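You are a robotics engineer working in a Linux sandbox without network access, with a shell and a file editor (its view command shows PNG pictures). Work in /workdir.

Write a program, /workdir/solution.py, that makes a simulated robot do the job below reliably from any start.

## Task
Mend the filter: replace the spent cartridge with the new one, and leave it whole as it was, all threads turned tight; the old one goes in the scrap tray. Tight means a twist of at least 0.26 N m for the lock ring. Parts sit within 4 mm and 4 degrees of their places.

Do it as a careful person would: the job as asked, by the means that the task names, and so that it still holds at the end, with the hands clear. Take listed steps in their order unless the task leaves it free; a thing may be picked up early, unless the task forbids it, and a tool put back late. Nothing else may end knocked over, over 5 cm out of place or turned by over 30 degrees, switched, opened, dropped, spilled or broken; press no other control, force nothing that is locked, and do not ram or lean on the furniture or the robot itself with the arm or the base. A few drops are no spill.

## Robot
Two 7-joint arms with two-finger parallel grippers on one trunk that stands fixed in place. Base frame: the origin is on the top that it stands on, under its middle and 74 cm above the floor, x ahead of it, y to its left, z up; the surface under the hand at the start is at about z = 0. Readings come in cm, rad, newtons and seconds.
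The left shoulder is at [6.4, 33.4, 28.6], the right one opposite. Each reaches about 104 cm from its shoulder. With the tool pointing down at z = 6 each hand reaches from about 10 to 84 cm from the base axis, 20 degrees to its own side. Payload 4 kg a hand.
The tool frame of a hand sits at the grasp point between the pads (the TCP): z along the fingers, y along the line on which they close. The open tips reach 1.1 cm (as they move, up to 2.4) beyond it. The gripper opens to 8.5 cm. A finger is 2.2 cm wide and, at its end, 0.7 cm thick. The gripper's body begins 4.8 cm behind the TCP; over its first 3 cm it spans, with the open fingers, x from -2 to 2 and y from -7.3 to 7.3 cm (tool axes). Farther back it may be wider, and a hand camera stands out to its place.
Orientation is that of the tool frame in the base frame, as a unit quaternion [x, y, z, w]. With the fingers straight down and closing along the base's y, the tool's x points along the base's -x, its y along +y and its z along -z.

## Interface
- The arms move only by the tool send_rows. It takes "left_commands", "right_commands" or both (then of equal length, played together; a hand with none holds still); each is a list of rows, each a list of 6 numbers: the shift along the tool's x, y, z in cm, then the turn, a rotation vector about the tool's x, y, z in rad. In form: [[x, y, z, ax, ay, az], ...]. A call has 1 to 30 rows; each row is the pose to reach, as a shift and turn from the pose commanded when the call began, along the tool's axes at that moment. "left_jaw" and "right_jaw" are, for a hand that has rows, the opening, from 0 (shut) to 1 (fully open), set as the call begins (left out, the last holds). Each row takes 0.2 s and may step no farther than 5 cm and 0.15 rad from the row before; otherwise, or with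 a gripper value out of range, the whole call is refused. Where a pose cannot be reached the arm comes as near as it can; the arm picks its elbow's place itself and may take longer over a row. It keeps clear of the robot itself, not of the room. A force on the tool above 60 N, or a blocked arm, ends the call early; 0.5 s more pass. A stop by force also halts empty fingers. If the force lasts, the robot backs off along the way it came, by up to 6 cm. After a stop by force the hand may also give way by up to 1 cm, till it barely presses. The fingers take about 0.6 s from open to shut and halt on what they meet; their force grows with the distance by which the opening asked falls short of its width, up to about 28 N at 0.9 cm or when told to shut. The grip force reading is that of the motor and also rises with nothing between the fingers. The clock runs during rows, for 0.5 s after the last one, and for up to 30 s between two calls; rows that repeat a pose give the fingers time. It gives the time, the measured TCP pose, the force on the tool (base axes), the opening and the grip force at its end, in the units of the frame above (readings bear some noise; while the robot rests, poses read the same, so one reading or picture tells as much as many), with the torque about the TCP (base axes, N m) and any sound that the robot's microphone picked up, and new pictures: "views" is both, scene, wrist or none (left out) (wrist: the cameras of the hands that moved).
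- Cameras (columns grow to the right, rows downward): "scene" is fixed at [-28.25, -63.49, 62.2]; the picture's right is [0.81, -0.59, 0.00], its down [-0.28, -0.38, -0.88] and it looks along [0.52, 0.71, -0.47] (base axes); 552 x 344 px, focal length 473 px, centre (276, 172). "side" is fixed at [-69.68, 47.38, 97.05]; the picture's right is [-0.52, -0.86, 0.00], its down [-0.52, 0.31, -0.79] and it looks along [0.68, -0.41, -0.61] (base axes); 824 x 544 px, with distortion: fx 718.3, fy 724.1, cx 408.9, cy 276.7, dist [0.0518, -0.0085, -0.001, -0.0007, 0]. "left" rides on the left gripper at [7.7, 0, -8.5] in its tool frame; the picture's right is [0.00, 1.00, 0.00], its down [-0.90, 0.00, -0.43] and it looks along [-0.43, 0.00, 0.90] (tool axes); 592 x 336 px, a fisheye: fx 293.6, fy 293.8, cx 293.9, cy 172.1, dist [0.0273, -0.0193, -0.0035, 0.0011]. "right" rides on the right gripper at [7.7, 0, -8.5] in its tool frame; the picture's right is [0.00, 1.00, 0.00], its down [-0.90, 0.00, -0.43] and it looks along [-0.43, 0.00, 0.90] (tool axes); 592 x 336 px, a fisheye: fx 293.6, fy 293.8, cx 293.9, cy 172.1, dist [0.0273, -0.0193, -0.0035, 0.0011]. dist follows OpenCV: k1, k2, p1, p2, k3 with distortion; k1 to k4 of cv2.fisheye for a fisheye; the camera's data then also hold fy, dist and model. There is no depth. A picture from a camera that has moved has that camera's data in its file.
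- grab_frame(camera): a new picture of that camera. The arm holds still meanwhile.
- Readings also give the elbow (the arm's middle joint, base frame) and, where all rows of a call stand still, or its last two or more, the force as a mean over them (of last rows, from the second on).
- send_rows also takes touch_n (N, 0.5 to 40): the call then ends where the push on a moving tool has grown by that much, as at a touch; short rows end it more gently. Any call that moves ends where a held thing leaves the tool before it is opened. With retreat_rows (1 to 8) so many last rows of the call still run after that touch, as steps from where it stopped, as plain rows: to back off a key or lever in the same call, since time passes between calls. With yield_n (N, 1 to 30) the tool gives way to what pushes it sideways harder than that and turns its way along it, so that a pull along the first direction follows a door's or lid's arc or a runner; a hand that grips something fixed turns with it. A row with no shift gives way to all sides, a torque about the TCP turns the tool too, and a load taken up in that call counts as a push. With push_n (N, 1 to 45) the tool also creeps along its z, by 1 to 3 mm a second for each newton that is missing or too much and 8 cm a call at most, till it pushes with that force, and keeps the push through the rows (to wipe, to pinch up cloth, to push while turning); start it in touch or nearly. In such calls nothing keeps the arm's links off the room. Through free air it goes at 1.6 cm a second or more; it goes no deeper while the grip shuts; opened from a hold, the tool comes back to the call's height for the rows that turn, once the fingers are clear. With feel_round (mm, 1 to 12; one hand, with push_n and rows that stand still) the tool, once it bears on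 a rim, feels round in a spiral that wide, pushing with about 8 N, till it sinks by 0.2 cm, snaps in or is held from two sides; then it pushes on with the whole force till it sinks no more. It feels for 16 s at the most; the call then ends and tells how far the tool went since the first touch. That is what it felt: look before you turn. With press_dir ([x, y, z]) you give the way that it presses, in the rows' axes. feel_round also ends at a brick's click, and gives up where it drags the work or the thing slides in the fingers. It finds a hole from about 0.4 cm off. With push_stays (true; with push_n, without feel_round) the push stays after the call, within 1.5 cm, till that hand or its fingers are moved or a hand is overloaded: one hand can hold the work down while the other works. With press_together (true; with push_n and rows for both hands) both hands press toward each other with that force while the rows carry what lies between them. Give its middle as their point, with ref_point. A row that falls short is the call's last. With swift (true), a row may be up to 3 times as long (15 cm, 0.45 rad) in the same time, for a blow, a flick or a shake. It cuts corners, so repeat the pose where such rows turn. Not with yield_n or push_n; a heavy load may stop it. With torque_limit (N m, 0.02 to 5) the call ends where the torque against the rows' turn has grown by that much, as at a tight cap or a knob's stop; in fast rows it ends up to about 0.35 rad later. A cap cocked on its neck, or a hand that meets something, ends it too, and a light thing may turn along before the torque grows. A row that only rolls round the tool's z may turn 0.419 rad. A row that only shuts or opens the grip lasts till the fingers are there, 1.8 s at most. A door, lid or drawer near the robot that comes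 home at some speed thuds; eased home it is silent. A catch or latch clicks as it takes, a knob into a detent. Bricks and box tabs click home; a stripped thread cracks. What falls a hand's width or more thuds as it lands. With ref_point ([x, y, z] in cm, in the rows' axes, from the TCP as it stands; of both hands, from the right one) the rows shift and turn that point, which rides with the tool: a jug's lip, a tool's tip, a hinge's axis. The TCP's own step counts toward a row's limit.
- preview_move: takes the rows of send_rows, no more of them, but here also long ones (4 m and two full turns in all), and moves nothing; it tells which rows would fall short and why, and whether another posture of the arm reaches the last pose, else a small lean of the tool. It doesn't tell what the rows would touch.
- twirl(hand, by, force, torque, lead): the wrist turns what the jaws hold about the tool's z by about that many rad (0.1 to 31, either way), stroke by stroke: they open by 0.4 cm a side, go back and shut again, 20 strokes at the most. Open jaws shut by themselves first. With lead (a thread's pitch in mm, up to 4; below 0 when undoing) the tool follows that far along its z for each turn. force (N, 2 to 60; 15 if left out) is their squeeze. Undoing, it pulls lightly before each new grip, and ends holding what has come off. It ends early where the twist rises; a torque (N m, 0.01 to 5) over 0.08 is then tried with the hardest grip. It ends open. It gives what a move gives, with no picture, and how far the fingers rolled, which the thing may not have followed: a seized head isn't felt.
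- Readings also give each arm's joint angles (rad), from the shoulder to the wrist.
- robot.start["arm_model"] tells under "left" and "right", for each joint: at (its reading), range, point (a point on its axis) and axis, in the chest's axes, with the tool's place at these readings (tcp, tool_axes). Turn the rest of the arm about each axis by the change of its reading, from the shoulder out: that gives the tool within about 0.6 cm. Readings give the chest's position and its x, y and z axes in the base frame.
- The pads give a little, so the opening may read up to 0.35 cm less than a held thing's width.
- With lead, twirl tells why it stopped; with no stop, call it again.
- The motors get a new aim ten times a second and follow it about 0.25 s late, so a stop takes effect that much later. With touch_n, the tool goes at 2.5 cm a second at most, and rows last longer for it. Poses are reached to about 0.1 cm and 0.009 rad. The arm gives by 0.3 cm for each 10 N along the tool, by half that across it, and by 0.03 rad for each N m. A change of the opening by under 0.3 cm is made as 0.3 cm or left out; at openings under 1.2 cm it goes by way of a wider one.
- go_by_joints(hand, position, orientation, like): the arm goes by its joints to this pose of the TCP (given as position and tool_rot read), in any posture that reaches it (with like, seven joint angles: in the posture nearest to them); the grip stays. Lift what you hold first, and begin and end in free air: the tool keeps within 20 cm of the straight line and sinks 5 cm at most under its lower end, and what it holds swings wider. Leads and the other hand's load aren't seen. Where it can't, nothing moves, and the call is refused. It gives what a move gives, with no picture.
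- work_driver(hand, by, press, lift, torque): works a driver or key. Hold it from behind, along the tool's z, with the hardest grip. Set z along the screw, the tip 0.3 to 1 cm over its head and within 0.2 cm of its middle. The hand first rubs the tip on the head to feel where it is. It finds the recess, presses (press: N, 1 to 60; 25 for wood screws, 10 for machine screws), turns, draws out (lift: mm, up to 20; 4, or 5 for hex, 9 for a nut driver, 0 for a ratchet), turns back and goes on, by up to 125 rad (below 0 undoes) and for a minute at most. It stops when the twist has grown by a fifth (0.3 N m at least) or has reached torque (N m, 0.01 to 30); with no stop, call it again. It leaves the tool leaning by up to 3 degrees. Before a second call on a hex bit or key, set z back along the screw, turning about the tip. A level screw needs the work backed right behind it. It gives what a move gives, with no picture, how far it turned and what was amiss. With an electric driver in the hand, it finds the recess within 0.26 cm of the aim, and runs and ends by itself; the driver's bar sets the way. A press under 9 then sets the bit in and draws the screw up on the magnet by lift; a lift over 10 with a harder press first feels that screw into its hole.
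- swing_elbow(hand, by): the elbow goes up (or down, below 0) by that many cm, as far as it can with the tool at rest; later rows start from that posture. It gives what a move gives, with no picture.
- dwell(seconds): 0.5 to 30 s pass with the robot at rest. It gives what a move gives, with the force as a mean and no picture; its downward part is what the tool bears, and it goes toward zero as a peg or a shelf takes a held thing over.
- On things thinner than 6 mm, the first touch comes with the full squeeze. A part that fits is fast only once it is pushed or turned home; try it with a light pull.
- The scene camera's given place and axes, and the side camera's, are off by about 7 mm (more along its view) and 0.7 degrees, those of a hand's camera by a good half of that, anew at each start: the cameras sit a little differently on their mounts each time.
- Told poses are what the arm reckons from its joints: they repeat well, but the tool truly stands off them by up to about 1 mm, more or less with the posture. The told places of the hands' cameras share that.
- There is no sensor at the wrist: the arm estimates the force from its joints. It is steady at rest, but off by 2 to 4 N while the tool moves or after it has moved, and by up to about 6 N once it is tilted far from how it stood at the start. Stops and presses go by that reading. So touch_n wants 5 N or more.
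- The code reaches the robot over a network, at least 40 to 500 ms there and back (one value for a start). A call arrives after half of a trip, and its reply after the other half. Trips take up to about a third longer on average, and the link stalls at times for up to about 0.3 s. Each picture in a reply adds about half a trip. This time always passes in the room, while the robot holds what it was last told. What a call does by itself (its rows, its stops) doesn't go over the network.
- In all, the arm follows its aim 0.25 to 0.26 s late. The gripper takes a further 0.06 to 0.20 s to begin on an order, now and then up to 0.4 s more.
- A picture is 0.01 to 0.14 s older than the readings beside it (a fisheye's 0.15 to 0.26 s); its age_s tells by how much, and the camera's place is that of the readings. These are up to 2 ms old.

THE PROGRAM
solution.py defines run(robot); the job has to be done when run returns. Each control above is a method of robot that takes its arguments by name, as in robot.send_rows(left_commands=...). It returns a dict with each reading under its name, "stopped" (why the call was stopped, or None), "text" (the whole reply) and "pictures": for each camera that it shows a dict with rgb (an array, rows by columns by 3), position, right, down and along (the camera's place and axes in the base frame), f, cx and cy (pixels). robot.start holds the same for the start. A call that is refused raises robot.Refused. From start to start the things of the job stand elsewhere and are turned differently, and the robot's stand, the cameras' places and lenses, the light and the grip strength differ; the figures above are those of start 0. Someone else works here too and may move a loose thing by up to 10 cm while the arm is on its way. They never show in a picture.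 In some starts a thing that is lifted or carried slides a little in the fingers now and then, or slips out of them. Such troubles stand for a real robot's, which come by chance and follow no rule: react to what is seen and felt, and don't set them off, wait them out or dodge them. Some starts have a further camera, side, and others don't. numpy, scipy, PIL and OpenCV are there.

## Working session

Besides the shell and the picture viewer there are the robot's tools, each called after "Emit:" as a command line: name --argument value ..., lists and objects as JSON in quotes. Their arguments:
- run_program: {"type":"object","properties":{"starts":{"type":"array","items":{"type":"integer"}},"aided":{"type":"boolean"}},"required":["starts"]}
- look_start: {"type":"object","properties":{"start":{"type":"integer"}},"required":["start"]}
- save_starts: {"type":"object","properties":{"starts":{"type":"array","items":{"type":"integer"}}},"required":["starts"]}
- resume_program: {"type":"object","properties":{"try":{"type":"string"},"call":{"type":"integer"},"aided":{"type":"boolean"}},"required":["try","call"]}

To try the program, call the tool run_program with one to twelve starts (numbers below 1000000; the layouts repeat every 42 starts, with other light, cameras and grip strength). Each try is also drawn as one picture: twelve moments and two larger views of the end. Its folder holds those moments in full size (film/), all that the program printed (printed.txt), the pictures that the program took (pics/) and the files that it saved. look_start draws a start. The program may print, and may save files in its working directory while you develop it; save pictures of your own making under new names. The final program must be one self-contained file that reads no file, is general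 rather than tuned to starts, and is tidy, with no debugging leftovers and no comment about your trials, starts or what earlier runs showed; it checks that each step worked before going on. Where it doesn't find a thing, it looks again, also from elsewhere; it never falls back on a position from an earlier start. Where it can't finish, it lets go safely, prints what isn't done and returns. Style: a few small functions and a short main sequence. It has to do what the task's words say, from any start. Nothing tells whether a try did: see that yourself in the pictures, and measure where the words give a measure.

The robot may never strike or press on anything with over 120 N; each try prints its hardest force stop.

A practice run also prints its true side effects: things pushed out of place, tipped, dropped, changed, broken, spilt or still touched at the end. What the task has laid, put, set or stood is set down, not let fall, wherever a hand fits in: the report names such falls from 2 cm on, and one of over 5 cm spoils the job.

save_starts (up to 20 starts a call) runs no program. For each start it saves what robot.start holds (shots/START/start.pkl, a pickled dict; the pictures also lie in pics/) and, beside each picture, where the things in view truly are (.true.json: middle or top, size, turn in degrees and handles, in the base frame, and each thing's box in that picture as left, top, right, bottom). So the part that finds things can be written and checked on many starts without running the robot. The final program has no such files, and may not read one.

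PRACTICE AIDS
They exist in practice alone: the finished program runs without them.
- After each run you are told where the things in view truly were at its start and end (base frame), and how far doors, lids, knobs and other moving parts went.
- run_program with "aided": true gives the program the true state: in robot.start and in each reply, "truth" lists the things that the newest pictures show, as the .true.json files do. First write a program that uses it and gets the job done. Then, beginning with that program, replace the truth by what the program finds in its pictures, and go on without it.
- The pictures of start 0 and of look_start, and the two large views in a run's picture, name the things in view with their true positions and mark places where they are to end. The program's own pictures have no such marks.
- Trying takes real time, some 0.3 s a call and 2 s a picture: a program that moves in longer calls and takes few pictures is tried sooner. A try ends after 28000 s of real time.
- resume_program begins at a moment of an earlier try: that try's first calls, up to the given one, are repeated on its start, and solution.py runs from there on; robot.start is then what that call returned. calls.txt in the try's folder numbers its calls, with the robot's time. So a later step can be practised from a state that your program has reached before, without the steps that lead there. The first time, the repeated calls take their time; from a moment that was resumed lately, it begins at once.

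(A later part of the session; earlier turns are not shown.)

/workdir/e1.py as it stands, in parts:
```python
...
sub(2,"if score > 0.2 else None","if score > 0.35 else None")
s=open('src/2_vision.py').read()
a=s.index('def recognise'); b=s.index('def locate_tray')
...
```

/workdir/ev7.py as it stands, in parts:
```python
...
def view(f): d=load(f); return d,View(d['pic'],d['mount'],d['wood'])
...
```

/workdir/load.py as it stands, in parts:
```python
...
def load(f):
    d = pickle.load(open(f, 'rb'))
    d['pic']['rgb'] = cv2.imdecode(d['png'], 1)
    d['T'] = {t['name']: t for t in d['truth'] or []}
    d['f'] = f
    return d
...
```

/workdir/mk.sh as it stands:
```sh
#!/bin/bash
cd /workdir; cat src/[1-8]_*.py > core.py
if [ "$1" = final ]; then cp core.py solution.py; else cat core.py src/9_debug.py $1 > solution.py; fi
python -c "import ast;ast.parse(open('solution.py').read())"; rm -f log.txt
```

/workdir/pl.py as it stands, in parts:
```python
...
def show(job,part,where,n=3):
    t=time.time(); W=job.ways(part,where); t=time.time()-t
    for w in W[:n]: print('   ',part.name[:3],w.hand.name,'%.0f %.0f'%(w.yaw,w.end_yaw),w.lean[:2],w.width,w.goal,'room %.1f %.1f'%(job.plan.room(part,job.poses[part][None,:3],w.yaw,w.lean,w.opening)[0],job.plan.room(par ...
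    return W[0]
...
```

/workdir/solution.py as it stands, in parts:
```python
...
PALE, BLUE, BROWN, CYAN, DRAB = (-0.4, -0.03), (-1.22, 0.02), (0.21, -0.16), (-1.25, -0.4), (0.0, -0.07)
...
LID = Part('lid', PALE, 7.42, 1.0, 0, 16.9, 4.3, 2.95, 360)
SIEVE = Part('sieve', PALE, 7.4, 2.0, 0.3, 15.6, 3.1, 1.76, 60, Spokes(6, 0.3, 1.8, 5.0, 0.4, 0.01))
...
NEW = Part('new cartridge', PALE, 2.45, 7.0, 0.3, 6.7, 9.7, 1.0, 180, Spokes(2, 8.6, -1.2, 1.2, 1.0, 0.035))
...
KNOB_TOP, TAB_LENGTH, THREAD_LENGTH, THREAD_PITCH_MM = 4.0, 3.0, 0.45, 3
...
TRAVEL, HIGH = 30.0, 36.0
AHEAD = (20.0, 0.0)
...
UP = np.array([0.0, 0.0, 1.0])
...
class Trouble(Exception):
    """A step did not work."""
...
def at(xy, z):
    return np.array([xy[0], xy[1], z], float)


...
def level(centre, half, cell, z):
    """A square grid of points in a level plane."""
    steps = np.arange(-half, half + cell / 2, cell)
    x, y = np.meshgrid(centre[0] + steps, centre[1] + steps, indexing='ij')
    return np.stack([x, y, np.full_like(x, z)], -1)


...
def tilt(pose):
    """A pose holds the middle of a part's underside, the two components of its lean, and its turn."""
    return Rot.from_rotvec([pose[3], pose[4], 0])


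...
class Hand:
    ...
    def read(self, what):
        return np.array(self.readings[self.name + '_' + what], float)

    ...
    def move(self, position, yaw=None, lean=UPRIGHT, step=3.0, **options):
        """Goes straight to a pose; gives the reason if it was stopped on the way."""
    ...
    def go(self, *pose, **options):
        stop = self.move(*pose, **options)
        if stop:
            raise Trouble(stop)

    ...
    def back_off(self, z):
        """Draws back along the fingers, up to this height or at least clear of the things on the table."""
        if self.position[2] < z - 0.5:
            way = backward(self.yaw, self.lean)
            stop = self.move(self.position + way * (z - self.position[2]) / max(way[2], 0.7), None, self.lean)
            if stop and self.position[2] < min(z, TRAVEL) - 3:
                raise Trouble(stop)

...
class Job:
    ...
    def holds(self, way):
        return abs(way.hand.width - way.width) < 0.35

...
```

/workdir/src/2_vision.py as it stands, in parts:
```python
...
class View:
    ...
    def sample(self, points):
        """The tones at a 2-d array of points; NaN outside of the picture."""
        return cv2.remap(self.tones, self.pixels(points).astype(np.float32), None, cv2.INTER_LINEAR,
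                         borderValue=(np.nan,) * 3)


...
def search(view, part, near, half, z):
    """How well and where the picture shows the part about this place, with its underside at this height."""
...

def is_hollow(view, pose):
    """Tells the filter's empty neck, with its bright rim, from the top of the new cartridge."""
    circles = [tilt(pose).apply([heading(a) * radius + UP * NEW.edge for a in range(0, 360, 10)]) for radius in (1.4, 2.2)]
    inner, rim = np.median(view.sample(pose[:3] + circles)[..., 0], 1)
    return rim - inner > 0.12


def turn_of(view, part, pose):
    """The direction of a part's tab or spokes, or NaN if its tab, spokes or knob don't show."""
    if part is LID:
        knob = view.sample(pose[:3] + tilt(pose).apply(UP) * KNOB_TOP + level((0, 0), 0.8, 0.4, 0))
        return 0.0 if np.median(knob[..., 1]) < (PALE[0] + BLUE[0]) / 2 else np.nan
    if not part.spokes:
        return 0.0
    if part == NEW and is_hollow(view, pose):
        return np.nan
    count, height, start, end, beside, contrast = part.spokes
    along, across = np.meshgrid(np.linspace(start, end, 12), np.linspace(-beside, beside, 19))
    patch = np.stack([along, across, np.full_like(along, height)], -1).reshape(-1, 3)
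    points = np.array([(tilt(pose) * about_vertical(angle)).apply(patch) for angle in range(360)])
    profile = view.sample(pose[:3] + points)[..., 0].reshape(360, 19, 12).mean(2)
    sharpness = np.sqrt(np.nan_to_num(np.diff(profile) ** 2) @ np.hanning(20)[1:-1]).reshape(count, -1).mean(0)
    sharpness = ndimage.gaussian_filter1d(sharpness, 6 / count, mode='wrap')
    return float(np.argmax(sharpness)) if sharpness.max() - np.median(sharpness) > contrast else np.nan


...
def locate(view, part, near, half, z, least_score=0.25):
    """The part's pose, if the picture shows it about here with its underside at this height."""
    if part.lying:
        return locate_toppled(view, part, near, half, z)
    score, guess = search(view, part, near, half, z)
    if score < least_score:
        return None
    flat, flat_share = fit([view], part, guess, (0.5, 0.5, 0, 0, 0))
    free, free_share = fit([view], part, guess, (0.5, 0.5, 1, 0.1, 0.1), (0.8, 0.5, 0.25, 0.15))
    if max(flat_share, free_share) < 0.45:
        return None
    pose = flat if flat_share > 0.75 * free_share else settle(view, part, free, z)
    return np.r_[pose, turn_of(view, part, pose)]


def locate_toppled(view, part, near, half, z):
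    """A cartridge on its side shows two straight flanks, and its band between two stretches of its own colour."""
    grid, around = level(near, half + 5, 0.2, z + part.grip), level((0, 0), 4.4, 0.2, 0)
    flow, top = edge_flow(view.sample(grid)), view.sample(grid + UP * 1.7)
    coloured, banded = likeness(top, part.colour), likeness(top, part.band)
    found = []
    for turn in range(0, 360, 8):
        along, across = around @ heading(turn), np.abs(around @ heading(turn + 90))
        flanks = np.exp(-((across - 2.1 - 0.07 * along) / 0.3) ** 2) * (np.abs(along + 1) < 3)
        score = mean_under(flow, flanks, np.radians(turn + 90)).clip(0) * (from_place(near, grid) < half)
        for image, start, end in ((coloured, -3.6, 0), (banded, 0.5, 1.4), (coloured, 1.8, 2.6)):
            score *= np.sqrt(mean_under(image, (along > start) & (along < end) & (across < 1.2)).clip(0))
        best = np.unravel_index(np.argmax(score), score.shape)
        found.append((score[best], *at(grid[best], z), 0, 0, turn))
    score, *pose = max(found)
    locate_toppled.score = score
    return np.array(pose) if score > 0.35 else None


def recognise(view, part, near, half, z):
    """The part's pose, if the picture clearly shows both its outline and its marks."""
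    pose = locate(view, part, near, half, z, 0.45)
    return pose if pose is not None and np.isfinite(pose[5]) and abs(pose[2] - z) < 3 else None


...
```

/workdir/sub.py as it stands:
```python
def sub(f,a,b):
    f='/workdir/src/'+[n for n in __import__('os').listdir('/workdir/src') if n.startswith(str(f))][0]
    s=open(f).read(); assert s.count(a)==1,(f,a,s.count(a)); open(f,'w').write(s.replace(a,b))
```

```bash
cd /workdir && cat src/5_job.py
```

```text
# ---------------------------------------------------------------- the job

ASIDE, TRAY, FILTER = 'aside', 'in the scrap tray', 'in the filter'
PLAY = 1.8
LEANS = (0, 0.2, -0.2, 0.4, -0.4)


def grip_pose(way, part, pose):
    """Where the TCP goes, and how the hand leans, to take a part that lies so."""
    lean = about_vertical(-way.yaw).apply(tilt(pose).as_rotvec()) + way.lean
    return pose[:3] + tilt(pose).apply(UP) * grip_height(part, way.lean), lean


def clearing(part, place):
    """How far a part has to rise from this place to be free of what is round it."""
    return 9.0 if part.edge > 5 and place[2] > 5 else 3.0


def worth(room):
    """What so much room round the hand is worth: little beyond 3 cm, and a lack of it weighs heavily."""
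    return np.minimum(room, 3) + 3 * np.minimum(room - 0.5, 0)


class Job:
    """What is known of the things, and the steps that deal with them."""

    def __init__(self, robot):
        readings = dict(robot.start)
        self.right, self.left = self.hands = [Hand(robot, name, readings) for name in ('right', 'left')]
        self.busy, self.plan, self.tray = self.right, None, None
        self.poses, self.turns = {}, {}
        self.winds = itertools.cycle((-70, 20, 100))

    def other(self, hand):
        return self.left if hand is self.right else self.right

    def take(self, hand, position, yaw, lean=UPRIGHT):
        """Brings one hand over the table and the other out of its way."""
        self.other(hand).park()
        self.busy = hand
        hand.swing(position, yaw, lean)

    def views_of(self, place, hands=None):
        """Pictures of a place from above, each from somewhere else."""
        hands = hands or [self.busy, self.other(self.busy)]
        for wind, hand in ((wind, hand) for wind in itertools.islice(self.winds, 3) for hand in hands):
            bearing = hand.bearing(place)
            reach = np.clip(from_place(hand.shoulder, place), 30, 52)
            try:
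                self.take(hand, at(hand.shoulder + heading(bearing) * reach, HIGH), bearing + hand.side * (wind + 180))
            except Trouble:
                continue
            yield hand.look()

    # -------- finding

    def calibrate(self, hand):
        """Looks over this hand's half of the table, and sets its camera right on the outline of the lid."""
        self.take(hand, np.array([20.0, hand.side * 17, 42]), 0, (0, 0.44, 0))
        overview = hand.look()
        for view in itertools.chain([overview], self.views_of(at(AHEAD, 0), [hand])):
            lid = recognise(view, LID, AHEAD, 25, LID.seat)
            if lid is None:
                continue
            self.take(hand, at(lid, HIGH), hand.side * 10)
            views = [hand.look()]
            for z, yaw in ((25, 10), (25, 100), (25, 190), (HIGH, 190)):
                hand.go(at(lid, z), hand.side * yaw)
                views.append(hand.look())
            found, share = fit(views, LID, np.r_[at(lid, LID.seat), np.zeros(8)],
                               (2, 2, 0, 0, 0, 0.4, 0.4, 0.8, 0.01, 0.01, 0.01), (1.5, 1, 0.5, 0.25, 0.15))
            if share > 0.7:
                hand.mount = found[5:]
                overview.set_mount(hand.mount)
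                self.note(LID, np.r_[found[:5], 0])
                return overview
        raise Trouble('the filter was not found')

    def survey(self):
        overviews = [self.calibrate(hand) for hand in self.hands]
        self.find_tray(overviews)
        self.seek(NEW, overviews)
        self.plan = Plan(overviews, self.hands, self.poses)

    def note(self, part, pose):
        self.poses[part] = pose
        if abs(pose[2] - part.seat) < 0.3 and not part.lying:
            self.poses[BODY] = np.r_[pose[:2], np.zeros(4)]
            self.turns.setdefault(NEW if part is SPENT else part, pose[5])

    def find_tray(self, views=()):
        near = self.poses[BODY] if self.tray is None else self.tray
        for view in itertools.chain(views, self.views_of(near)):
            tray = locate_tray(view, near)
            if tray is not None:
                self.tray = tray
                return
        raise Trouble('the scrap tray was not found')

    def regions(self, part):
        """Where a part may be (place, radius, height), the likeliest first."""
        body = self.poses[BODY]
        if part not in self.poses:
            return [(body, 36, 0)] if part is NEW else [(body, 12, part.seat)]
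        last = self.poses[part]
        if part is BODY:
            return [(last, 20, 0)]
        heights = (part.seat, part.seat + 1.5, BODY.edge) + (INNER_FLOOR,) * (part.radius < 5)
        in_filter = [(body, 6, z) for z in heights if from_place(body, last) < BODY.radius + part.radius + 3]
        if part.lying:
            return [(last, 24, 0)] + in_filter[:1]
        return [(last, 12, last[2])] + in_filter + [(last, 24, 0), (last, 24, 1.5)]

    def seek(self, part, views=()):
        """Looks for a part in these views, and then from elsewhere. Gives it as it is found: upright or toppled."""
        forms = [part, TOPPLED[part]] if part in TOPPLED and part in self.poses else [part]
        for view in itertools.chain(views, self.views_of(self.poses.get(part, self.poses[BODY]))):
            for form, region in ((form, region) for form in forms for region in self.regions(form)):
                pose = recognise(view, form, *region)
                if pose is not None and (part is BODY or pose[2] > 5 or from_place(self.poses[BODY], pose) > BODY.radius):
                    self.note(form, pose)
                    return form
        raise Trouble(f'the {part.name} was not found')

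    def see(self, hand, part, close=False):
        """Takes the part's pose anew from where the hand stands. From close by, the fingers hide its turn."""
        before = self.poses[part]
        pose = locate(hand.look(), part, before, 3, before[2])
        if pose is None:
            raise Trouble(f'the {part.name} is not where it was')
        if close or np.isnan(pose[5]):
            pose[5] = before[5]
        self.note(part, pose)
        return pose

    def lies(self, part, where):
        pose = self.poses[part]
        if where == ASIDE:
            return pose[2] < 0.3 and self.plan.distance(pose[None, :3], part)[0] > part.radius - 1
        if where == TRAY:
            return pose[2] < 1 and from_place(self.tray, pose) < (2.5 if part.lying else 4)
        seat = self.goals(part, FILTER)[0][0]
        return from_place(seat, pose) < 0.35 and abs(pose[2] - seat[2]) < 0.5 and tilt(pose).magnitude() < 0.05

    # -------- choosing how

    def goals(self, part, where):
        """The places for the part's underside, and how much is to spare round each."""
        if where == ASIDE:
            return self.plan.spots(part)
        seat = at(self.poses[BODY], TRAVEL - 5 if part.lying else part.seat + THREAD_LENGTH * (part is RING))
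        return np.array([self.tray if where == TRAY else seat]), np.array([np.inf])

    def grips(self, part, where):
        """Yaws at which the fingers can take the part, each with the width, the skew and the drawback of that grip."""
        turn = self.poses[part][5]
        if part.lying:
            return [(turn + k, part.width, 0, 0) for k in range(-720, 361, 360 if where == FILTER else 180)]
        if part in TOPPLED:
            return ([(turn + k + skew, part.width, skew, abs(skew) / 10) for k in range(-540, 361, 180) for skew in range(-45, 46, 15)]
                    + [(turn + k, TAB_LENGTH, 0, 1) for k in range(-450, 271, 180)])
        return [(yaw, part.width, 0, 0) for yaw in range(-255, 256, 30)]

    def leans(self, part):
        if part is RING and self.poses[RING][2] > 5:
            return [UPRIGHT]
        return [(roll, pitch, 0) for roll in (LEANS if part.lying else [0]) for pitch in LEANS]

    def ways(self, part, where):
        """Ways to bring the part there, the roomiest and easiest first."""
        source, (goals, spare) = self.poses[part][None, :3], self.goals(part, where)
        turn = wrap(self.turns.get(part, 0) - self.poses[part][5], part.period) if where == FILTER else 0
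        changes = np.array([change for change in range(-180, 181, 30) if change % part.period == 0])
        room_at_goals = functools.cache(lambda *hold: np.minimum(self.plan.room(part, goals, *hold), spare))
        ranked = []
        for hand, (yaw, width, skew, drawback), lean in itertools.product(self.hands, self.grips(part, where), self.leans(part)):
            drawback += hand.strain(source, yaw)[0] + (part is RING and hand is self.left)
            if drawback > 15 or not len(goals):
                continue
            opening, ends = width + PLAY + abs(skew) / 25, yaw - skew + turn + changes
            room = np.array([room_at_goals(round(end) % 360, lean, width + PLAY) for end in ends])
            merit = worth(room) + worth(self.plan.room(part, source, yaw, lean, opening)[0]) - hand.strain(goals, ends[:, None])
            merit -= from_place(source[0], goals) / 30 + abs(changes)[:, None] / 200 + abs(yaw) / 1000
            end, goal = np.unravel_index(np.argmax(merit), merit.shape)
            ranked.append((merit.max() - drawback - 12 * np.linalg.norm(lean),
                           Way(hand, yaw, lean, width, opening, goals[goal], ends[end])))
        return [way for merit, way in sorted(ranked, key=lambda entry: -entry[0]) if merit > -60]

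    def choose(self, part, where):
        """The best way that the arm can go. Its hand is left above the filter."""
        for rank, way in enumerate(self.ways(part, where)):
            hand, home = way.hand, at(self.poses[BODY], HIGH)
            yaw = way.end_yaw if where == FILTER else way.yaw
            yaw -= hand.side * (hand.wind(home, yaw) - np.clip(hand.wind(home, yaw), -150, 150))
            point, lean = grip_pose(way, part, self.poses[part])
            above = np.r_[point + backward(way.yaw, lean) * (TRAVEL - point[2]), way.yaw, lean]
            path = [np.r_[home, yaw, UPRIGHT], above, np.r_[point, way.yaw, lean], above]
            path += [np.r_[at(way.goal, z), way.end_yaw, way.lean] for z in (TRAVEL, way.goal[2] + part.grip)]
            if rank == 0 or hand.reaches(path):
                self.take(hand, home, yaw)
                if hand.reaches(path):
                    return way
                hand.park()
        return None

    # -------- moving a part

    def reach_for(self, way, part):
        """Comes down over the part, looking again on the way, until the fingers stand round its grip."""
        hand, planned = way.hand, self.poses[part]
        point, lean = grip_pose(way, part, planned)
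        hand.go(point + backward(way.yaw, lean) * max(TRAVEL - point[2], 12), way.yaw, lean, jaw=8.5)
        for gap in (7, 0) if part.lying else (7, 3.2, 0):
            pose = self.see(hand, part, close=gap == 0)
            turned = part.spokes and abs(wrap(pose[5] - planned[5], 360 / part.spokes.count)) > 6
            if from_place(planned, pose) > 1.5 or turned:
                raise Trouble(f'the {part.name} has moved')
            point, lean = grip_pose(way, part, pose)
            point += backward(way.yaw, lean) * gap
            stop = hand.move(point, way.yaw, lean, jaw=8.5 if gap == 7 else way.opening,
                             step=2 if gap else 0.5, touch_n=12 if gap else 8)
            if np.linalg.norm(hand.position - point) > (2.2 if part.lying else 0.6):
                raise Trouble(stop or f'the {part.name} is out of reach')

    def holds(self, way):
        return abs(way.hand.width - way.width) < 0.35

    def grip(self, way, part):
        way.hand.grip(0)
        if not self.holds(way):
            raise Trouble(f'the fingers missed the {part.name}')

    def twirl(self, hand, sense, ending, **options):
        for _ in range(3):
            stop = hand.call('twirl', hand=hand.name, by=20 * sense, force=30, lead=THREAD_PITCH_MM * sense, **options)
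            if stop and ending in stop:
                return
        raise Trouble(stop or 'the ring turns without end')

    def pick(self, way, part):
        hand = way.hand
        self.reach_for(way, part)
        self.grip(way, part)
        pose = self.poses[part]
        if part is RING and from_place(self.poses[BODY], pose) < 1 and abs(pose[2] - RING.seat) < 1:
            self.twirl(hand, -1, 'come off')
            self.grip(way, part)
        hand.go(hand.position + UP * clearing(part, pose), None, hand.lean, step=0.5, touch_n=12)

    def hang(self, way, part, view):
        """The lean of the hand at which the held part is upright, and the way from its underside to the TCP."""
        hand = way.hand
        expected = np.r_[hand.position - UP * grip_height(part, way.lean), 0, 0]
        pose, share = fit([view], part, expected, (0.15, 0.15, 0.4, 0.02, 0.02))
        pose = settle(view, part, pose, expected[2])
        if part.lying or share < 0.4 or np.linalg.norm(pose - expected) < 0.35:
            pose = expected
        righted = tilt(pose).inv()
        lean = about_vertical(-hand.yaw).apply(lean_of(-(righted * hand.rotation).apply(UP)))
        return lean, righted.apply(hand.position - pose[:3])

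    def set_down(self, way, part, goal, yaw):
        """Carries the held part over the goal and lowers it till it touches; tells whether it came down on it."""
        hand = way.hand
        hand.back_off(TRAVEL)
        hand.go(at(goal, TRAVEL), yaw, way.lean)
        lean, hang = self.hang(way, part, hand.look())
        stop = (hand.move(goal + hang + UP * clearing(part, goal), yaw, lean, step=2, touch_n=12)
                or hand.move(goal + hang - UP * 0.9, yaw, lean, step=0.4, touch_n=7))
        if not self.holds(way):
            raise Trouble(f'the {part.name} slipped out of the fingers')
        self.poses[part] = np.r_[hand.position - hang, 0, 0, 0]
        return stop and abs(self.poses[part][2] - goal[2]) < 0.7

    def release(self, way):
        way.hand.grip(way.width + PLAY)
        way.hand.back_off(way.hand.position[2] + 7)

    def hand_over(self, way):
        """Turns the toppled new cartridge upright in the air, where the other hand takes it by its tab."""
        holder, taker = way.hand, self.other(way.hand)
        holder.back_off(HIGH)
        holder.go(at(AHEAD, HIGH), holder.side * 180)
        holder.go(at((20, holder.side * -10), HIGH), holder.side * 250, (0, way.lean[1] - np.pi / 2, 0))
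        place = holder.position - UP * CARTRIDGE_MIDDLE
        for yaw in (100, 190, 10):
            taker.swing(place + UP * 22, taker.side * yaw)
            pose = recognise(taker.look(), NEW, place, 3, place[2])
            if pose is not None:
                self.note(NEW, pose)
                way = next(way for way in self.ways(NEW, FILTER) if way.hand is taker)
                self.reach_for(way, NEW)
                self.grip(way, NEW)
                holder.grip(8.5)
                holder.go(holder.position + backward(holder.yaw, holder.lean) * 10, None, holder.lean)
                holder.park()
                self.busy = taker
                return way
        raise Trouble('the new cartridge does not show in the hand')

    def carry(self, way, part):
        """Brings the picked part to its goal, or else back to where it came from."""
        source = self.poses[part][:3]
        try:
            if part.lying and way.goal[2] > 5:
                way, part = self.hand_over(way), NEW
            if not self.set_down(way, part, way.goal, way.end_yaw):
                raise Trouble(f'the {part.name} did not come down in its place')
        except Trouble:
            self.let_go(self.other(way.hand))
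            self.other(way.hand).park()
            if self.holds(way):
                if way.goal[2] == 0:
                    self.plan.block(way.goal, 2)
                way.hand.move(at(way.hand.position, TRAVEL), None, way.hand.lean)
                self.set_down(way, part, source, way.yaw)
            else:
                self.poses[part] = np.r_[way.hand.position[:2], np.zeros(4)]
            raise
        self.poses[part][:3] = way.goal
        self.release(way)
        way.hand.grip(8.5)
        self.see(way.hand, part)
        return part

    def transfer(self, part, where):
        """Moves a part until it is seen to lie where it should."""
        form = part if part in self.poses else self.seek(part)
        for _ in range(8):
            if where != FILTER and self.lies(form, where):
                return
            way = self.choose(form, where) or self.choose(form, ASIDE)
            try:
                if way is None:
                    raise Trouble(f'no hand can take the {part.name}')
                way = self.aim(way, form, where)
                self.pick(way, form)
                form = self.carry(way, form)
                if self.lies(form, where):
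                    return
            except Trouble as trouble:
                print(f'Looking again: {trouble}')
                self.let_go(self.busy)
                form = self.seek(part)
        if not self.lies(form, where):
            raise Trouble(f'the {part.name} could not be put {where}')

    def aim(self, way, part, where):
        """Takes the goal's place anew, from above the filter."""
        if way.goal[2] == 0:
            return way
        view = way.hand.look()
        if where == TRAY:
            self.find_tray([view])
        else:
            self.seek(SIEVE if part is LID else BODY, [view])
        goal = self.goals(part, where)[0][0]
        if self.busy is not way.hand or from_place(way.goal, goal) > 1.5:
            raise Trouble(f'the place for the {part.name} has moved')
        return way._replace(goal=goal)

    def let_go(self, hand):
        if hand.width < 8:
            hand.grip(hand.width + PLAY)
            hand.back_off(max(TRAVEL, hand.position[2] + 5))
            hand.grip(8.5)
        hand.back_off(TRAVEL)

    # -------- the thread

    def brace(self, hand, azimuth):
        """Holds the filter down with the shut fingertips on its rim."""
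        out, yaw, lean = heading(azimuth), azimuth - 90, (-0.44, 0, 0)
        tip = at(self.poses[BODY], BODY.edge) + out * (BODY.radius - 0.2) + backward(yaw, lean) * 2.4
        hand.swing(tip + out * 14 + UP * 18, 0)
        for away, above in ((12, 14), (1.5, 4), (0, 1.5)):
            hand.go(tip + out * away + UP * above, yaw, lean, jaw=0)
        if not hand.move(tip - UP * 1.5, yaw, lean, step=0.3, touch_n=6):
            raise Trouble('the rim of the filter was not felt')
        hand.send([[0] * 6] * 8, push_n=35, push_stays=True, press_dir=hand.rotation.inv().apply(-UP).tolist())

    def unbrace(self, hand):
        hand.move(hand.position + UP * 4, None, hand.lean)
        hand.park()

    def stand_round_ring(self, way):
        self.take(way.hand, at(self.poses[BODY], HIGH), way.yaw)
        self.reach_for(way, RING)

    def wrench(self, way):
        """Turns the ring in short steps, with new grips, until its twist stays well over what is asked.
        The reading is noisy, so it is taken as a mean over four steps. Gives the highest of these."""
        hand, home = way.hand, way.hand.position
        idle, twists, best = hand.twist(3), [], 0
        for _ in range(3):
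            self.grip(way, RING)
            for _ in range(9):
                hand.send([[0, 0, 0, 0, 0, 0.0195 * (i + 1)] for i in range(3)])
                twists.append(hand.read('torque')[2] - idle)
                best = max(best, sum(twists[-4:]) / 4 * (len(twists) > 3))
                if best > 2 * TIGHT:
                    return best
            hand.grip(way.width + PLAY)
            hand.go(home, way.yaw)
        return best

    def tighten(self):
        """Runs the ring down its thread, then turns it tight while the other hand holds the filter."""
        way = Way(self.right, 50, UPRIGHT, RING.width, RING.width + PLAY, None, None)
        for _ in range(3):
            try:
                self.stand_round_ring(way)
                self.grip(way, RING)
                self.twirl(way.hand, 1, 'rose', torque=0.15)
                self.let_go(way.hand)
                self.poses[RING][2] = RING.seat
                self.stand_round_ring(way)
                self.brace(self.left, way.yaw)
                twist = self.wrench(way)
            except Trouble as trouble:
                print(f'Trying again: {trouble}')
                twist = 0
            way.hand.grip(way.width + PLAY)
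            self.unbrace(self.left)
            self.let_go(way.hand)
            if twist > 1.3 * TIGHT:
                return
            self.seek(RING)
            if not self.lies(RING, FILTER):
                self.transfer(RING, FILTER)
        raise Trouble('the ring did not get tight')


def run(robot):
    job = Job(robot)
    steps = [('find the things', job.survey),
             ('lay the lid aside', lambda: job.transfer(LID, ASIDE)),
             ('lay the sieve aside', lambda: job.transfer(SIEVE, ASIDE)),
             ('undo the lock ring', lambda: job.transfer(RING, ASIDE)),
             ('put the spent cartridge in the tray', lambda: job.transfer(SPENT, TRAY)),
             ('put the new cartridge in', lambda: job.transfer(NEW, FILTER)),
             ('put the lock ring on', lambda: job.transfer(RING, FILTER)),
             ('turn the lock ring tight', job.tighten),
             ('put the sieve back', lambda: job.transfer(SIEVE, FILTER)),
             ('put the lid back', lambda: job.transfer(LID, FILTER))]
    try:
        while steps:
            steps[0][1]()
            steps.pop(0)
        print('The filter is mended.')
    except Trouble as trouble:
        print(f'Stopped: {trouble}. Not done:', '; '.join(what for what, _ in steps))
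    for hand in job.hands:
        with contextlib.suppress(Trouble):
            job.let_go(hand)
            hand.park()
```

```bash
cd /workdir && cat src/9_debug.py; cat x.py; cat sub.py sm.py
```

```text
# ---------------------------------------------------------------- development logging
import pickle, sys, time
np.set_printoptions(precision=2, suppress=True, linewidth=200)
_TRUE = {'lid': ('filter lid', 2.0), 'sieve': ('grit sieve', 1.0), 'lock ring': ('lock ring', 0.9), 'new cartridge': ('new cartridge', 4.3), 'spent cartridge': ('spent cartridge', 4.3), 'filter': ('water filter', 8.6)}
_D = {'n': 0, 'T': {}, 'log': open('log.txt', 'w'), 'rd': None}
def _log(*a): print('%6.1f' % _D['rd']['time'], *a, file=_D['log'], flush=True)
def _true(part):
    n, half = _TRUE[part.name]; t = _D['T'].get(n)
    if not t: return None
    c = np.array(t['centre']) - UP * (2.2 if part.lying else half)
    if part is BODY: c = c + heading(t['yaw'] + 90) * 1.5
    return c, t
_call = Hand.call
def _c(self, method, **o):
    _D['rd'] = self.readings; _D['k'] = _D.get('k', 0) + 1
    s = _call(self, method, **o)
    if 'tw' in _D: _D['tw'].append(self.read('torque')[2])
    if s or method == 'twirl': _log('  stop', method, self.name, self.position, 'w', self.width, (s or '')[:90], self.readings.get('fingers rolled') if method == 'twirl' else '')
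    return s
Hand.call = _c
_look = Hand.look
def _l(self):
    v = _look(self); _D['n'] += 1
    pic = dict(v.picture); rgb = pic.pop('rgb'); truth = self.readings.get('truth') or []
    _D['T'] = {t['name']: t for t in truth}
    f = sys._getframe(1); tag = f.f_code.co_name; part = f.f_locals.get('part')
    name = 'v%03d_%s_%s_%s' % (_D['n'], self.name, tag.replace('_', ''), part.name[:3] if part else 'x')
    pickle.dump({'pic': pic, 'png': cv2.imencode('.png', rgb)[1], 'p': self.position, 'q': self.rotation.as_quat(), 'yaw': self.yaw, 'truth': truth, 'w': self.width, 'hand': self.name, 'mount': self.mount, 'wood': self.wood}, open(name + '.pkl', 'wb'))
    return v
Hand.look = _l
_note = Job.note
def _n(self, part, pose):
    _note(self, part, pose); t = _true(part)
    _log('  v%03d' % _D['n'], part.name[:3] + ('-lying %.2f' % locate_toppled.score if part.lying else ''), pose[:3], 'tilt %.0f turn %.0f' % (np.degrees(tilt(pose).magnitude()), pose[5]), *(('err', pose[:3] - t[0], 'tilt', t[1]['tilt'], 'yaw', t[1]['yaw'], 'BAD' * int(np.linalg.norm(pose[:3] - t[0]) > 0.5)) if t else ()))
Job.note = _n
_reaches = Hand.reaches
def _r(self, poses):
    _D['pv'] = _D.get('pv', 0) + 1
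    return _reaches(self, poses)
Hand.reaches = _r
_choose = Job.choose
def _ch(self, part, where):
    _D['pv'] = 0; t = time.time(); w = _choose(self, part, where)
    if w:
        room = min(self.plan.room(part, self.poses[part][None, :3], w.yaw, w.lean, w.opening)[0], self.plan.room(part, w.goal[None], w.end_yaw, w.lean, w.opening)[0])
        _log('WAY', part.name, where, w.hand.name, 'yaw', w.yaw, w.end_yaw, 'pitch', '0' if not any(w.lean) else '%g,%g' % w.lean[:2], 'w', w.width, 'goal', w.goal, 'room %.1f' % room, 'previews', _D['pv'])
    else: _log('NOWAY', part.name, where, _D['pv'])
    return w
Job.choose = _ch
_hang = Job.hang
def _h(self, way, part, view):
    lean, hang = _hang(self, way, part, view); t = _true(part)
    expected = np.r_[way.hand.position - UP * grip_height(part, way.lean), 0, 0]
    pose, share = fit([view], part, expected, (0.15, 0.15, 0.4, 0.02, 0.02))
    _log('  hang', part.name[:3], 'fit', pose[:3] - expected[:3], np.degrees(pose[3:]).round(1), 'share %.2f' % share, 'used', hang - UP * part.grip, *(('true', t[0] - expected[:3], t[1]['tilt']) if t else ()))
    return lean, hang
Job.hang = _h
_wrench = Job.wrench
def _t(self, way):
    _D['tw'] = []; best = _wrench(self, way); _log('TWISTS', '%.2f' % best, np.array(_D.pop('tw'))); return best
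Job.wrench = _t
# emulated slips (practice only): DROPS = [(part name, goal kind, segment, fraction)]
DROPS = []
_move = Hand.move
def _m(self, position, yaw=None, lean=UPRIGHT, step=3.0, **options):
    f = sys._getframe(1); names = []; part = way = None
    while f:
        names.append(f.f_code.co_name)
        if f.f_code.co_name in ('pick', 'set_down') and part is None: part, way = f.f_locals['part'], f.f_locals['way']; top = f.f_code.co_name
        f = f.f_back
    if DROPS and part is not None and 'reach_for' not in names and 'release' not in names:
        if top == 'pick': _D['seg'] = 0
        else: _D['seg'] = _D.get('seg', 0) + 1
        name, to_filter, seg, frac = DROPS[0]
        if part.name.startswith(name) and (way.goal[2] > 5) == to_filter and seg == _D['seg']:
            DROPS.pop(0); y0 = self.yaw; l0 = self.lean
            p = self.position + (position - self.position) * frac
            self.go(p, y0 + ((y0 if yaw is None else yaw) - y0) * frac, l0)
            d = (position - p); d = d / max(np.linalg.norm(d), 1e-6) * min(np.linalg.norm(d), 6)
            self.send(self.rows_to([np.r_[p + d * k / 3, self.yaw, l0] for k in (1, 2, 3)]), self.width + 1.0)
            self.grip(0); _log('  DROPPED', part.name, p)
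            return 'the held thing left the tool (emulated)'
    return _move(self, position, yaw, lean, step, **options)
Hand.move = _m
_init = Job.__init__
PLANS = {}
def _i(self, robot):
    _init(self, robot)
    import os
    key = int(re.findall(r'start(\d+)', os.getcwd())[-1]) if re.findall(r'start(\d+)', os.getcwd()) else None
    print('cwd', os.getcwd()) if key is None and PLANS else None
    DROPS.extend(PLANS.get(key, PLANS.get('all', [])))
Job.__init__ = _i
import re
PLANS = {3: [('lid', False, 2, 0.25), ('new', True, 1, 0.9), ('lock', True, 2, 0.75)],
 6: [('sieve', False, 2, 0.3), ('new', True, 2, 0.5), ('lid', True, 2, 0.5)],
 4: [('lock', False, 1, 0.5), ('spent', False, 2, 0.05), ('new', True, 2, 0.35), ('sieve', True, 2, 0.8)],
 8: [('lock', False, 2, 0.4), ('new', True, 2, 0.85), ('lock', True, 3, 0.1)],
 10: [('lid', False, 1, 0.5), ('sieve', False, 2, 0.05), ('new', True, 3, 0.05), ('lid', True, 2, 0.75)],
 11: [('sieve', False, 2, 0.55), ('lock', False, 2, 0.8), ('new', True, 2, 0.1), ('lock', True, 2, 0.2)]}
def sub(f,a,b):
    f='/workdir/src/'+[n for n in __import__('os').listdir('/workdir/src') if n.startswith(str(f))][0]
    s=open(f).read(); assert s.count(a)==1,(f,a,s.count(a)); open(f,'w').write(s.replace(a,b))
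import sys,glob,re,os; from load import *
for run in sorted(r for a in sys.argv[1:] for r in glob.glob(f'runs/{a}*')):
    L=open(run+'/log.txt').read().split('\n') if os.path.exists(run+'/log.txt') else []
    print('==',run[5:],L[-2][:6] if len(L)>1 else '')
    w=[]
    for l in L:
        if ' WAY ' in l:
            m=re.search(r'WAY (\w+).* (left|right) yaw (\S+) (\S+) pitch (\S+) w (\S+) goal \[(.*?)\] room (\S+) previews (\d+)',l)
            g=[round(float(x)) for x in m[7].split()]
            w.append('%s:%s%.0f%s%s r%s%s'%(m[1][:3],m[2][0],float(m[3]),'' if m[5]=='0' else 'p'+m[5],'@%d,%d'%tuple(g[:2]) if g[2]==0 and 'aside' in l else '',m[8],'' if m[9]=='1' else ' n'+m[9]))
        elif 'BAD' in l or 'NOWAY' in l or ('stop' in l and 'as much as was asked' not in l and 'twirl' not in l) or (' hang ' in l and not re.search(r'used \[[-0. ]*\]',l) and 'used [0.   0.   0.14]' not in l): print('  ',re.sub(r' +',' ',l)[:150])
        elif 'TWISTS' in l: print('  ',re.sub(r' +',' ',l)[:200])
    print('  ',' | '.join(w))
    last=None; out=[]
    for f in sorted(glob.glob(f'{run}/v*.pkl')):
        d=pickle.load(open(f,'rb')); T={t['name']:t for t in d['truth'] or []}
        if 'lock ring' in T and 'water filter' in T and abs(T['lock ring']['centre'][2]-13.3)<0.15:
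            k=(round((T['lock ring']['yaw']-T['water filter']['yaw']+90)%180-90),round(T['water filter']['yaw']))
            if k!=last: out.append(k)
            last=k
    print('   ring/body',out)
```

```bash
cd /workdir && ls runs | tail -20; for s in 3; do echo == $s; cat runs/036_start$s/printed.txt | tail -8; tail -30 runs/036_start$s/log.txt | cut -c1-200; done; cat load.py show.py res.py
```

```text
032_start1
032_start14
032_start21
032_start3
032_start35
032_start4
032_start6
032_start7
033_start1
034_start1
035_start1
035_start3
035_start4
035_start6
036_start10
036_start11
036_start3
036_start4
036_start6
036_start8
== 3
Looking again: the held thing left the tool (emulated)
Stopped: the lid was not found. Not done: lay the lid aside; lay the sieve aside; undo the lock ring; put the spent cartridge in the tray; put the new cartridge in; put the lock ring on; turn the lock ring tight; put the sieve back; put the lid back
  20.7   v006 lid [21.4   3.01 16.9 ] tilt 0 turn 0 err [-0.1   0.01  0.  ] tilt 0 yaw -90.0 
  54.1   v013 lid [21.62  3.04 16.9 ] tilt 0 turn 0 err [0.12 0.04 0.  ] tilt 0 yaw -90.0 
  54.1   v013 new [ 16.98 -18.91   0.  ] tilt 0 turn 111 err [-0.22 -0.11  0.  ] tilt 0 yaw -69.0 
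  69.7 WAY lid aside right yaw -15 -15 pitch 0 w 2.95 goal [39. 19.  0.] room 4.2 previews 1
  71.0   v014 lid [21.38  2.98 16.9 ] tilt 0 turn 0 err [-0.12 -0.02  0.  ] tilt 0 yaw -90.0 
  74.2   v015 lid [21.41  2.99 16.9 ] tilt 0 turn 0 err [-0.09 -0.01  0.  ] tilt 0 yaw -90.0 
  77.1   v016 lid [21.38  2.98 16.9 ] tilt 0 turn 0 err [-0.12 -0.02  0.  ] tilt 0 yaw -90.0 
  89.3   DROPPED lid [25.82  7.01 30.02]
import pickle, glob, cv2, numpy as np
def load(f):
    d = pickle.load(open(f, 'rb'))
    d['pic']['rgb'] = cv2.imdecode(d['png'], 1)
    d['T'] = {t['name']: t for t in d['truth'] or []}
    d['f'] = f
    return d
def save(path, ims, cols):
    h = max(i.shape[0] for i in ims); w = max(i.shape[1] for i in ims)
    M = np.zeros(((len(ims) + cols - 1) // cols * h, cols * w, 3), np.uint8)
    for k, i in enumerate(ims):
        i = np.nan_to_num(i).clip(0, 255).astype(np.uint8)
        if i.ndim == 2: i = np.dstack([i] * 3)
        M[k // cols * h:k // cols * h + i.shape[0], k % cols * w:k % cols * w + i.shape[1]] = i
    cv2.imwrite(path, M[..., ::-1])
import sys; from load import *
out=sys.argv[1]; cols=int(sys.argv[2]); sc=float(sys.argv[3]); ims=[]
for a in sys.argv[4:]:
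    for f in sorted(glob.glob(a)):
        im=load(f)['pic']['rgb']; im=cv2.resize(im,None,fx=sc,fy=sc,interpolation=cv2.INTER_AREA if sc<1 else cv2.INTER_CUBIC)
        cv2.putText(im,f.replace('runs/','').replace('start','s')[:-4],(3,12),0,0.4,(255,255,0),1); ims.append(im)
save(out,ims,cols)
import sys; from load import *
run,upto=sys.argv[1],int(sys.argv[2])
M={}
for f in sorted(glob.glob(f'runs/{run}/v*.pkl')):
    d=pickle.load(open(f,'rb')); M[d['hand']]=(d['mount'].tolist(),d['wood'].tolist())
print('''
def resumed(robot):
    robot.start.setdefault('arm_model', {k: {'point': [[0, 0, 0], [6.3, 33.4 * s, 0]]} for k, s in (('left', 1), ('right', -1))})
    if 'chest position' not in robot.start: robot.start.update(robot.dwell(seconds=0.5))
    job = Job(robot); M = %r
    for h in job.hands: h.mount, h.wood = np.array(M[h.name][0]), np.array(M[h.name][1], np.float32)
    return job
def rel(h):
    h.look(); T = _D['T']
    return (T['lock ring']['yaw'] - T['water filter']['yaw'] + 90) %% 180 - 90, T['water filter']['yaw']
''' % M)
```

```bash
cd /workdir && python show.py m.png 2 1 'runs/036_start3/v01[89]*.pkl' 'runs/036_start3/v02[0-1]*.pkl' && python -c "
from load import *
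for f in sorted(glob.glob('runs/036_start3/v*.pkl'))[-6:]:
    d=load(f); print(f, d['p'], d['T'].get('filter lid'))
"
```

```text
runs/036_start3/v017_right_viewsof_x.pkl [30.29 11.   36.01] {'name': 'filter lid', 'centre': [33.8, 14.0, 2.0], 'size': [14.8, 14.8, 4.0], 'yaw': -57.0, 'tilt': 180, 'foot_top_z': [0.0, 4.0]}
runs/036_start3/v018_left_viewsof_x.pkl [30.3  11.02 35.96] {'name': 'filter lid', 'centre': [33.8, 14.0, 2.0], 'size': [14.8, 14.8, 4.0], 'yaw': -57.0, 'tilt': 180, 'foot_top_z': [0.0, 4.0]}
runs/036_start3/v019_right_viewsof_x.pkl [30.28 11.03 36.05] {'name': 'filter lid', 'centre': [33.8, 14.0, 2.0], 'size': [14.8, 14.8, 4.0], 'yaw': -57.0, 'tilt': 180, 'foot_top_z': [0.0, 4.0]}
runs/036_start3/v020_left_viewsof_x.pkl [30.28 10.99 36.01] {'name': 'filter lid', 'centre': [33.8, 14.0, 2.0], 'size': [14.8, 14.8, 4.0], 'yaw': -57.0, 'tilt': 180, 'foot_top_z': [0.0, 4.0]}
runs/036_start3/v021_right_viewsof_x.pkl [30.26 11.02 36.01] {'name': 'filter lid', 'centre': [33.8, 14.0, 2.0], 'size': [14.8, 14.8, 4.0], 'yaw': -57.0, 'tilt': 180, 'foot_top_z': [0.0, 4.0]}
runs/036_start3/v022_left_viewsof_x.pkl [30.22 10.98 36.05] {'name': 'filter lid', 'centre': [33.8, 14.0, 2.0], 'size': [14.8, 14.8, 4.0], 'yaw': -57.0, 'tilt': 180, 'foot_top_z': [0.0, 4.0]}
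```

View /workdir/m.png

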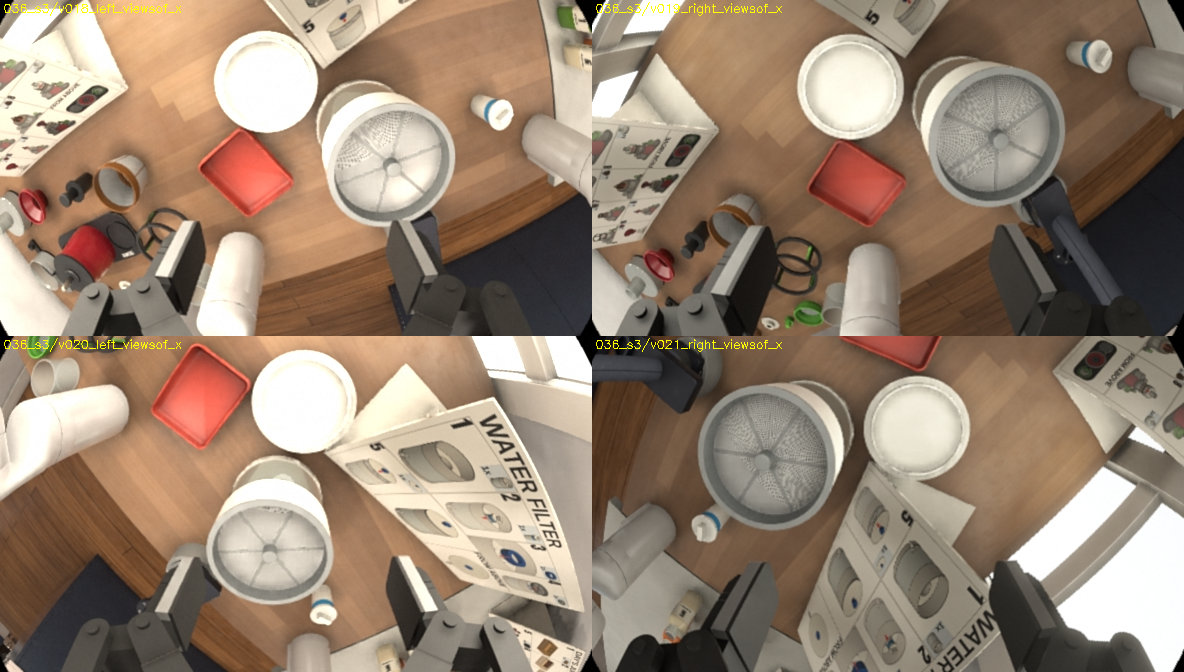

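```bash
cd /workdir && cp -r src src_ctx5 && python - <<'E'
from sub import sub
# one check for "is it in the fingers"
sub(5,'''    def grip(self, way, part):
        way.hand.grip(0)
        if not self.holds(way):
            raise Trouble(f'the fingers missed the {part.name}')
''','''    def check_hold(self, way, part):
        if not self.holds(way):
            raise Trouble(f'the {part.name} is not in the fingers')

    def grip(self, way, part):
        way.hand.grip(0)
        self.check_hold(way, part)
''')
sub(5,'''        hand.back_off(TRAVEL)
        hand.go(at(goal, TRAVEL), yaw, way.lean)
''','''        hand.back_off(TRAVEL)
        self.check_hold(way, part)
        hand.go(at(goal, TRAVEL), yaw, way.lean)
''')
sub(5,'''hand.move(goal + hang - UP * 0.9, yaw, lean, step=0.4, touch_n=7))
        if not self.holds(way):
            raise Trouble(f'the {part.name} slipped out of the fingers')
''','''hand.move(goal + hang - UP * 1.2, yaw, lean, step=0.4, touch_n=7))
        self.check_hold(way, part)
''')
sub(5,"abs(self.poses[part][2] - goal[2]) < 0.7","abs(self.poses[part][2] - goal[2]) < 1.2")
sub(5,'''        holder.back_off(HIGH)
        holder.go(at(AHEAD''','''        holder.back_off(HIGH)
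        self.check_hold(way, NEW)
        holder.go(at(AHEAD''')
# vision
sub(2,'''def turn_of(view, part, pose):
    """The direction of a part's tab or spokes, or NaN if its tab, spokes or knob don't show."""
    if part is LID:
        knob = view.sample(pose[:3] + tilt(pose).apply(UP) * KNOB_TOP + level((0, 0), 0.8, 0.4, 0))
        return 0.0 if np.median(knob[..., 1]) < (PALE[0] + BLUE[0]) / 2 else np.nan
    if not part.spokes:
        return 0.0
    if part == NEW and is_hollow(view, pose):
        return np.nan
''','''def has_knob(view, part, pose):
    """Tells the lid, by its blue knob, from the sieve."""
    top = pose[:3] + tilt(pose).apply(UP) * (part.edge - LID.edge + KNOB_TOP)
    return np.median(view.sample(top + level((0, 0), 0.8, 0.4, 0))[..., 1]) < (PALE[0] + BLUE[0]) / 2


def turn_of(view, part, pose):
    """The direction of a part's tab or spokes, or NaN if the marks by which it is known don't show."""
    if part in (LID, SIEVE) and has_knob(view, part, pose) != (part is LID) or part == NEW and is_hollow(view, pose):
        return np.nan
    if not part.spokes:
        return 0.0
''')
sub(2,'''        return locate_toppled(view, part, near, half, z)
    score, guess = search(view, part, near, half, z)
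''','''        score, pose = search_toppled(view, part, near, half, z)
        return pose if score > 0.78 * least_score else None
    score, guess = search(view, part, near, half, z)
''')
s=open('src/2_vision.py').read()
a=s.index('def locate_toppled'); b=s.index('def recognise')
f=s[a:b]; s=s[:a]+s[b:]
f=f.replace('locate_toppled(','search_toppled(').replace('''    locate_toppled.score = score
    return np.array(pose) if score > 0.35 else None''','''    return score, np.array(pose)''')
s=s.replace('def is_hollow',f+'def is_hollow')
open('src/2_vision.py','w').write(s)
sub(9,"('-lying %.2f' % locate_toppled.score if part.lying else '')","('-lying' if part.lying else '')")
E
./mk.sh && grep -n "locate_toppled" solution.py
```

```text
(no output)
```

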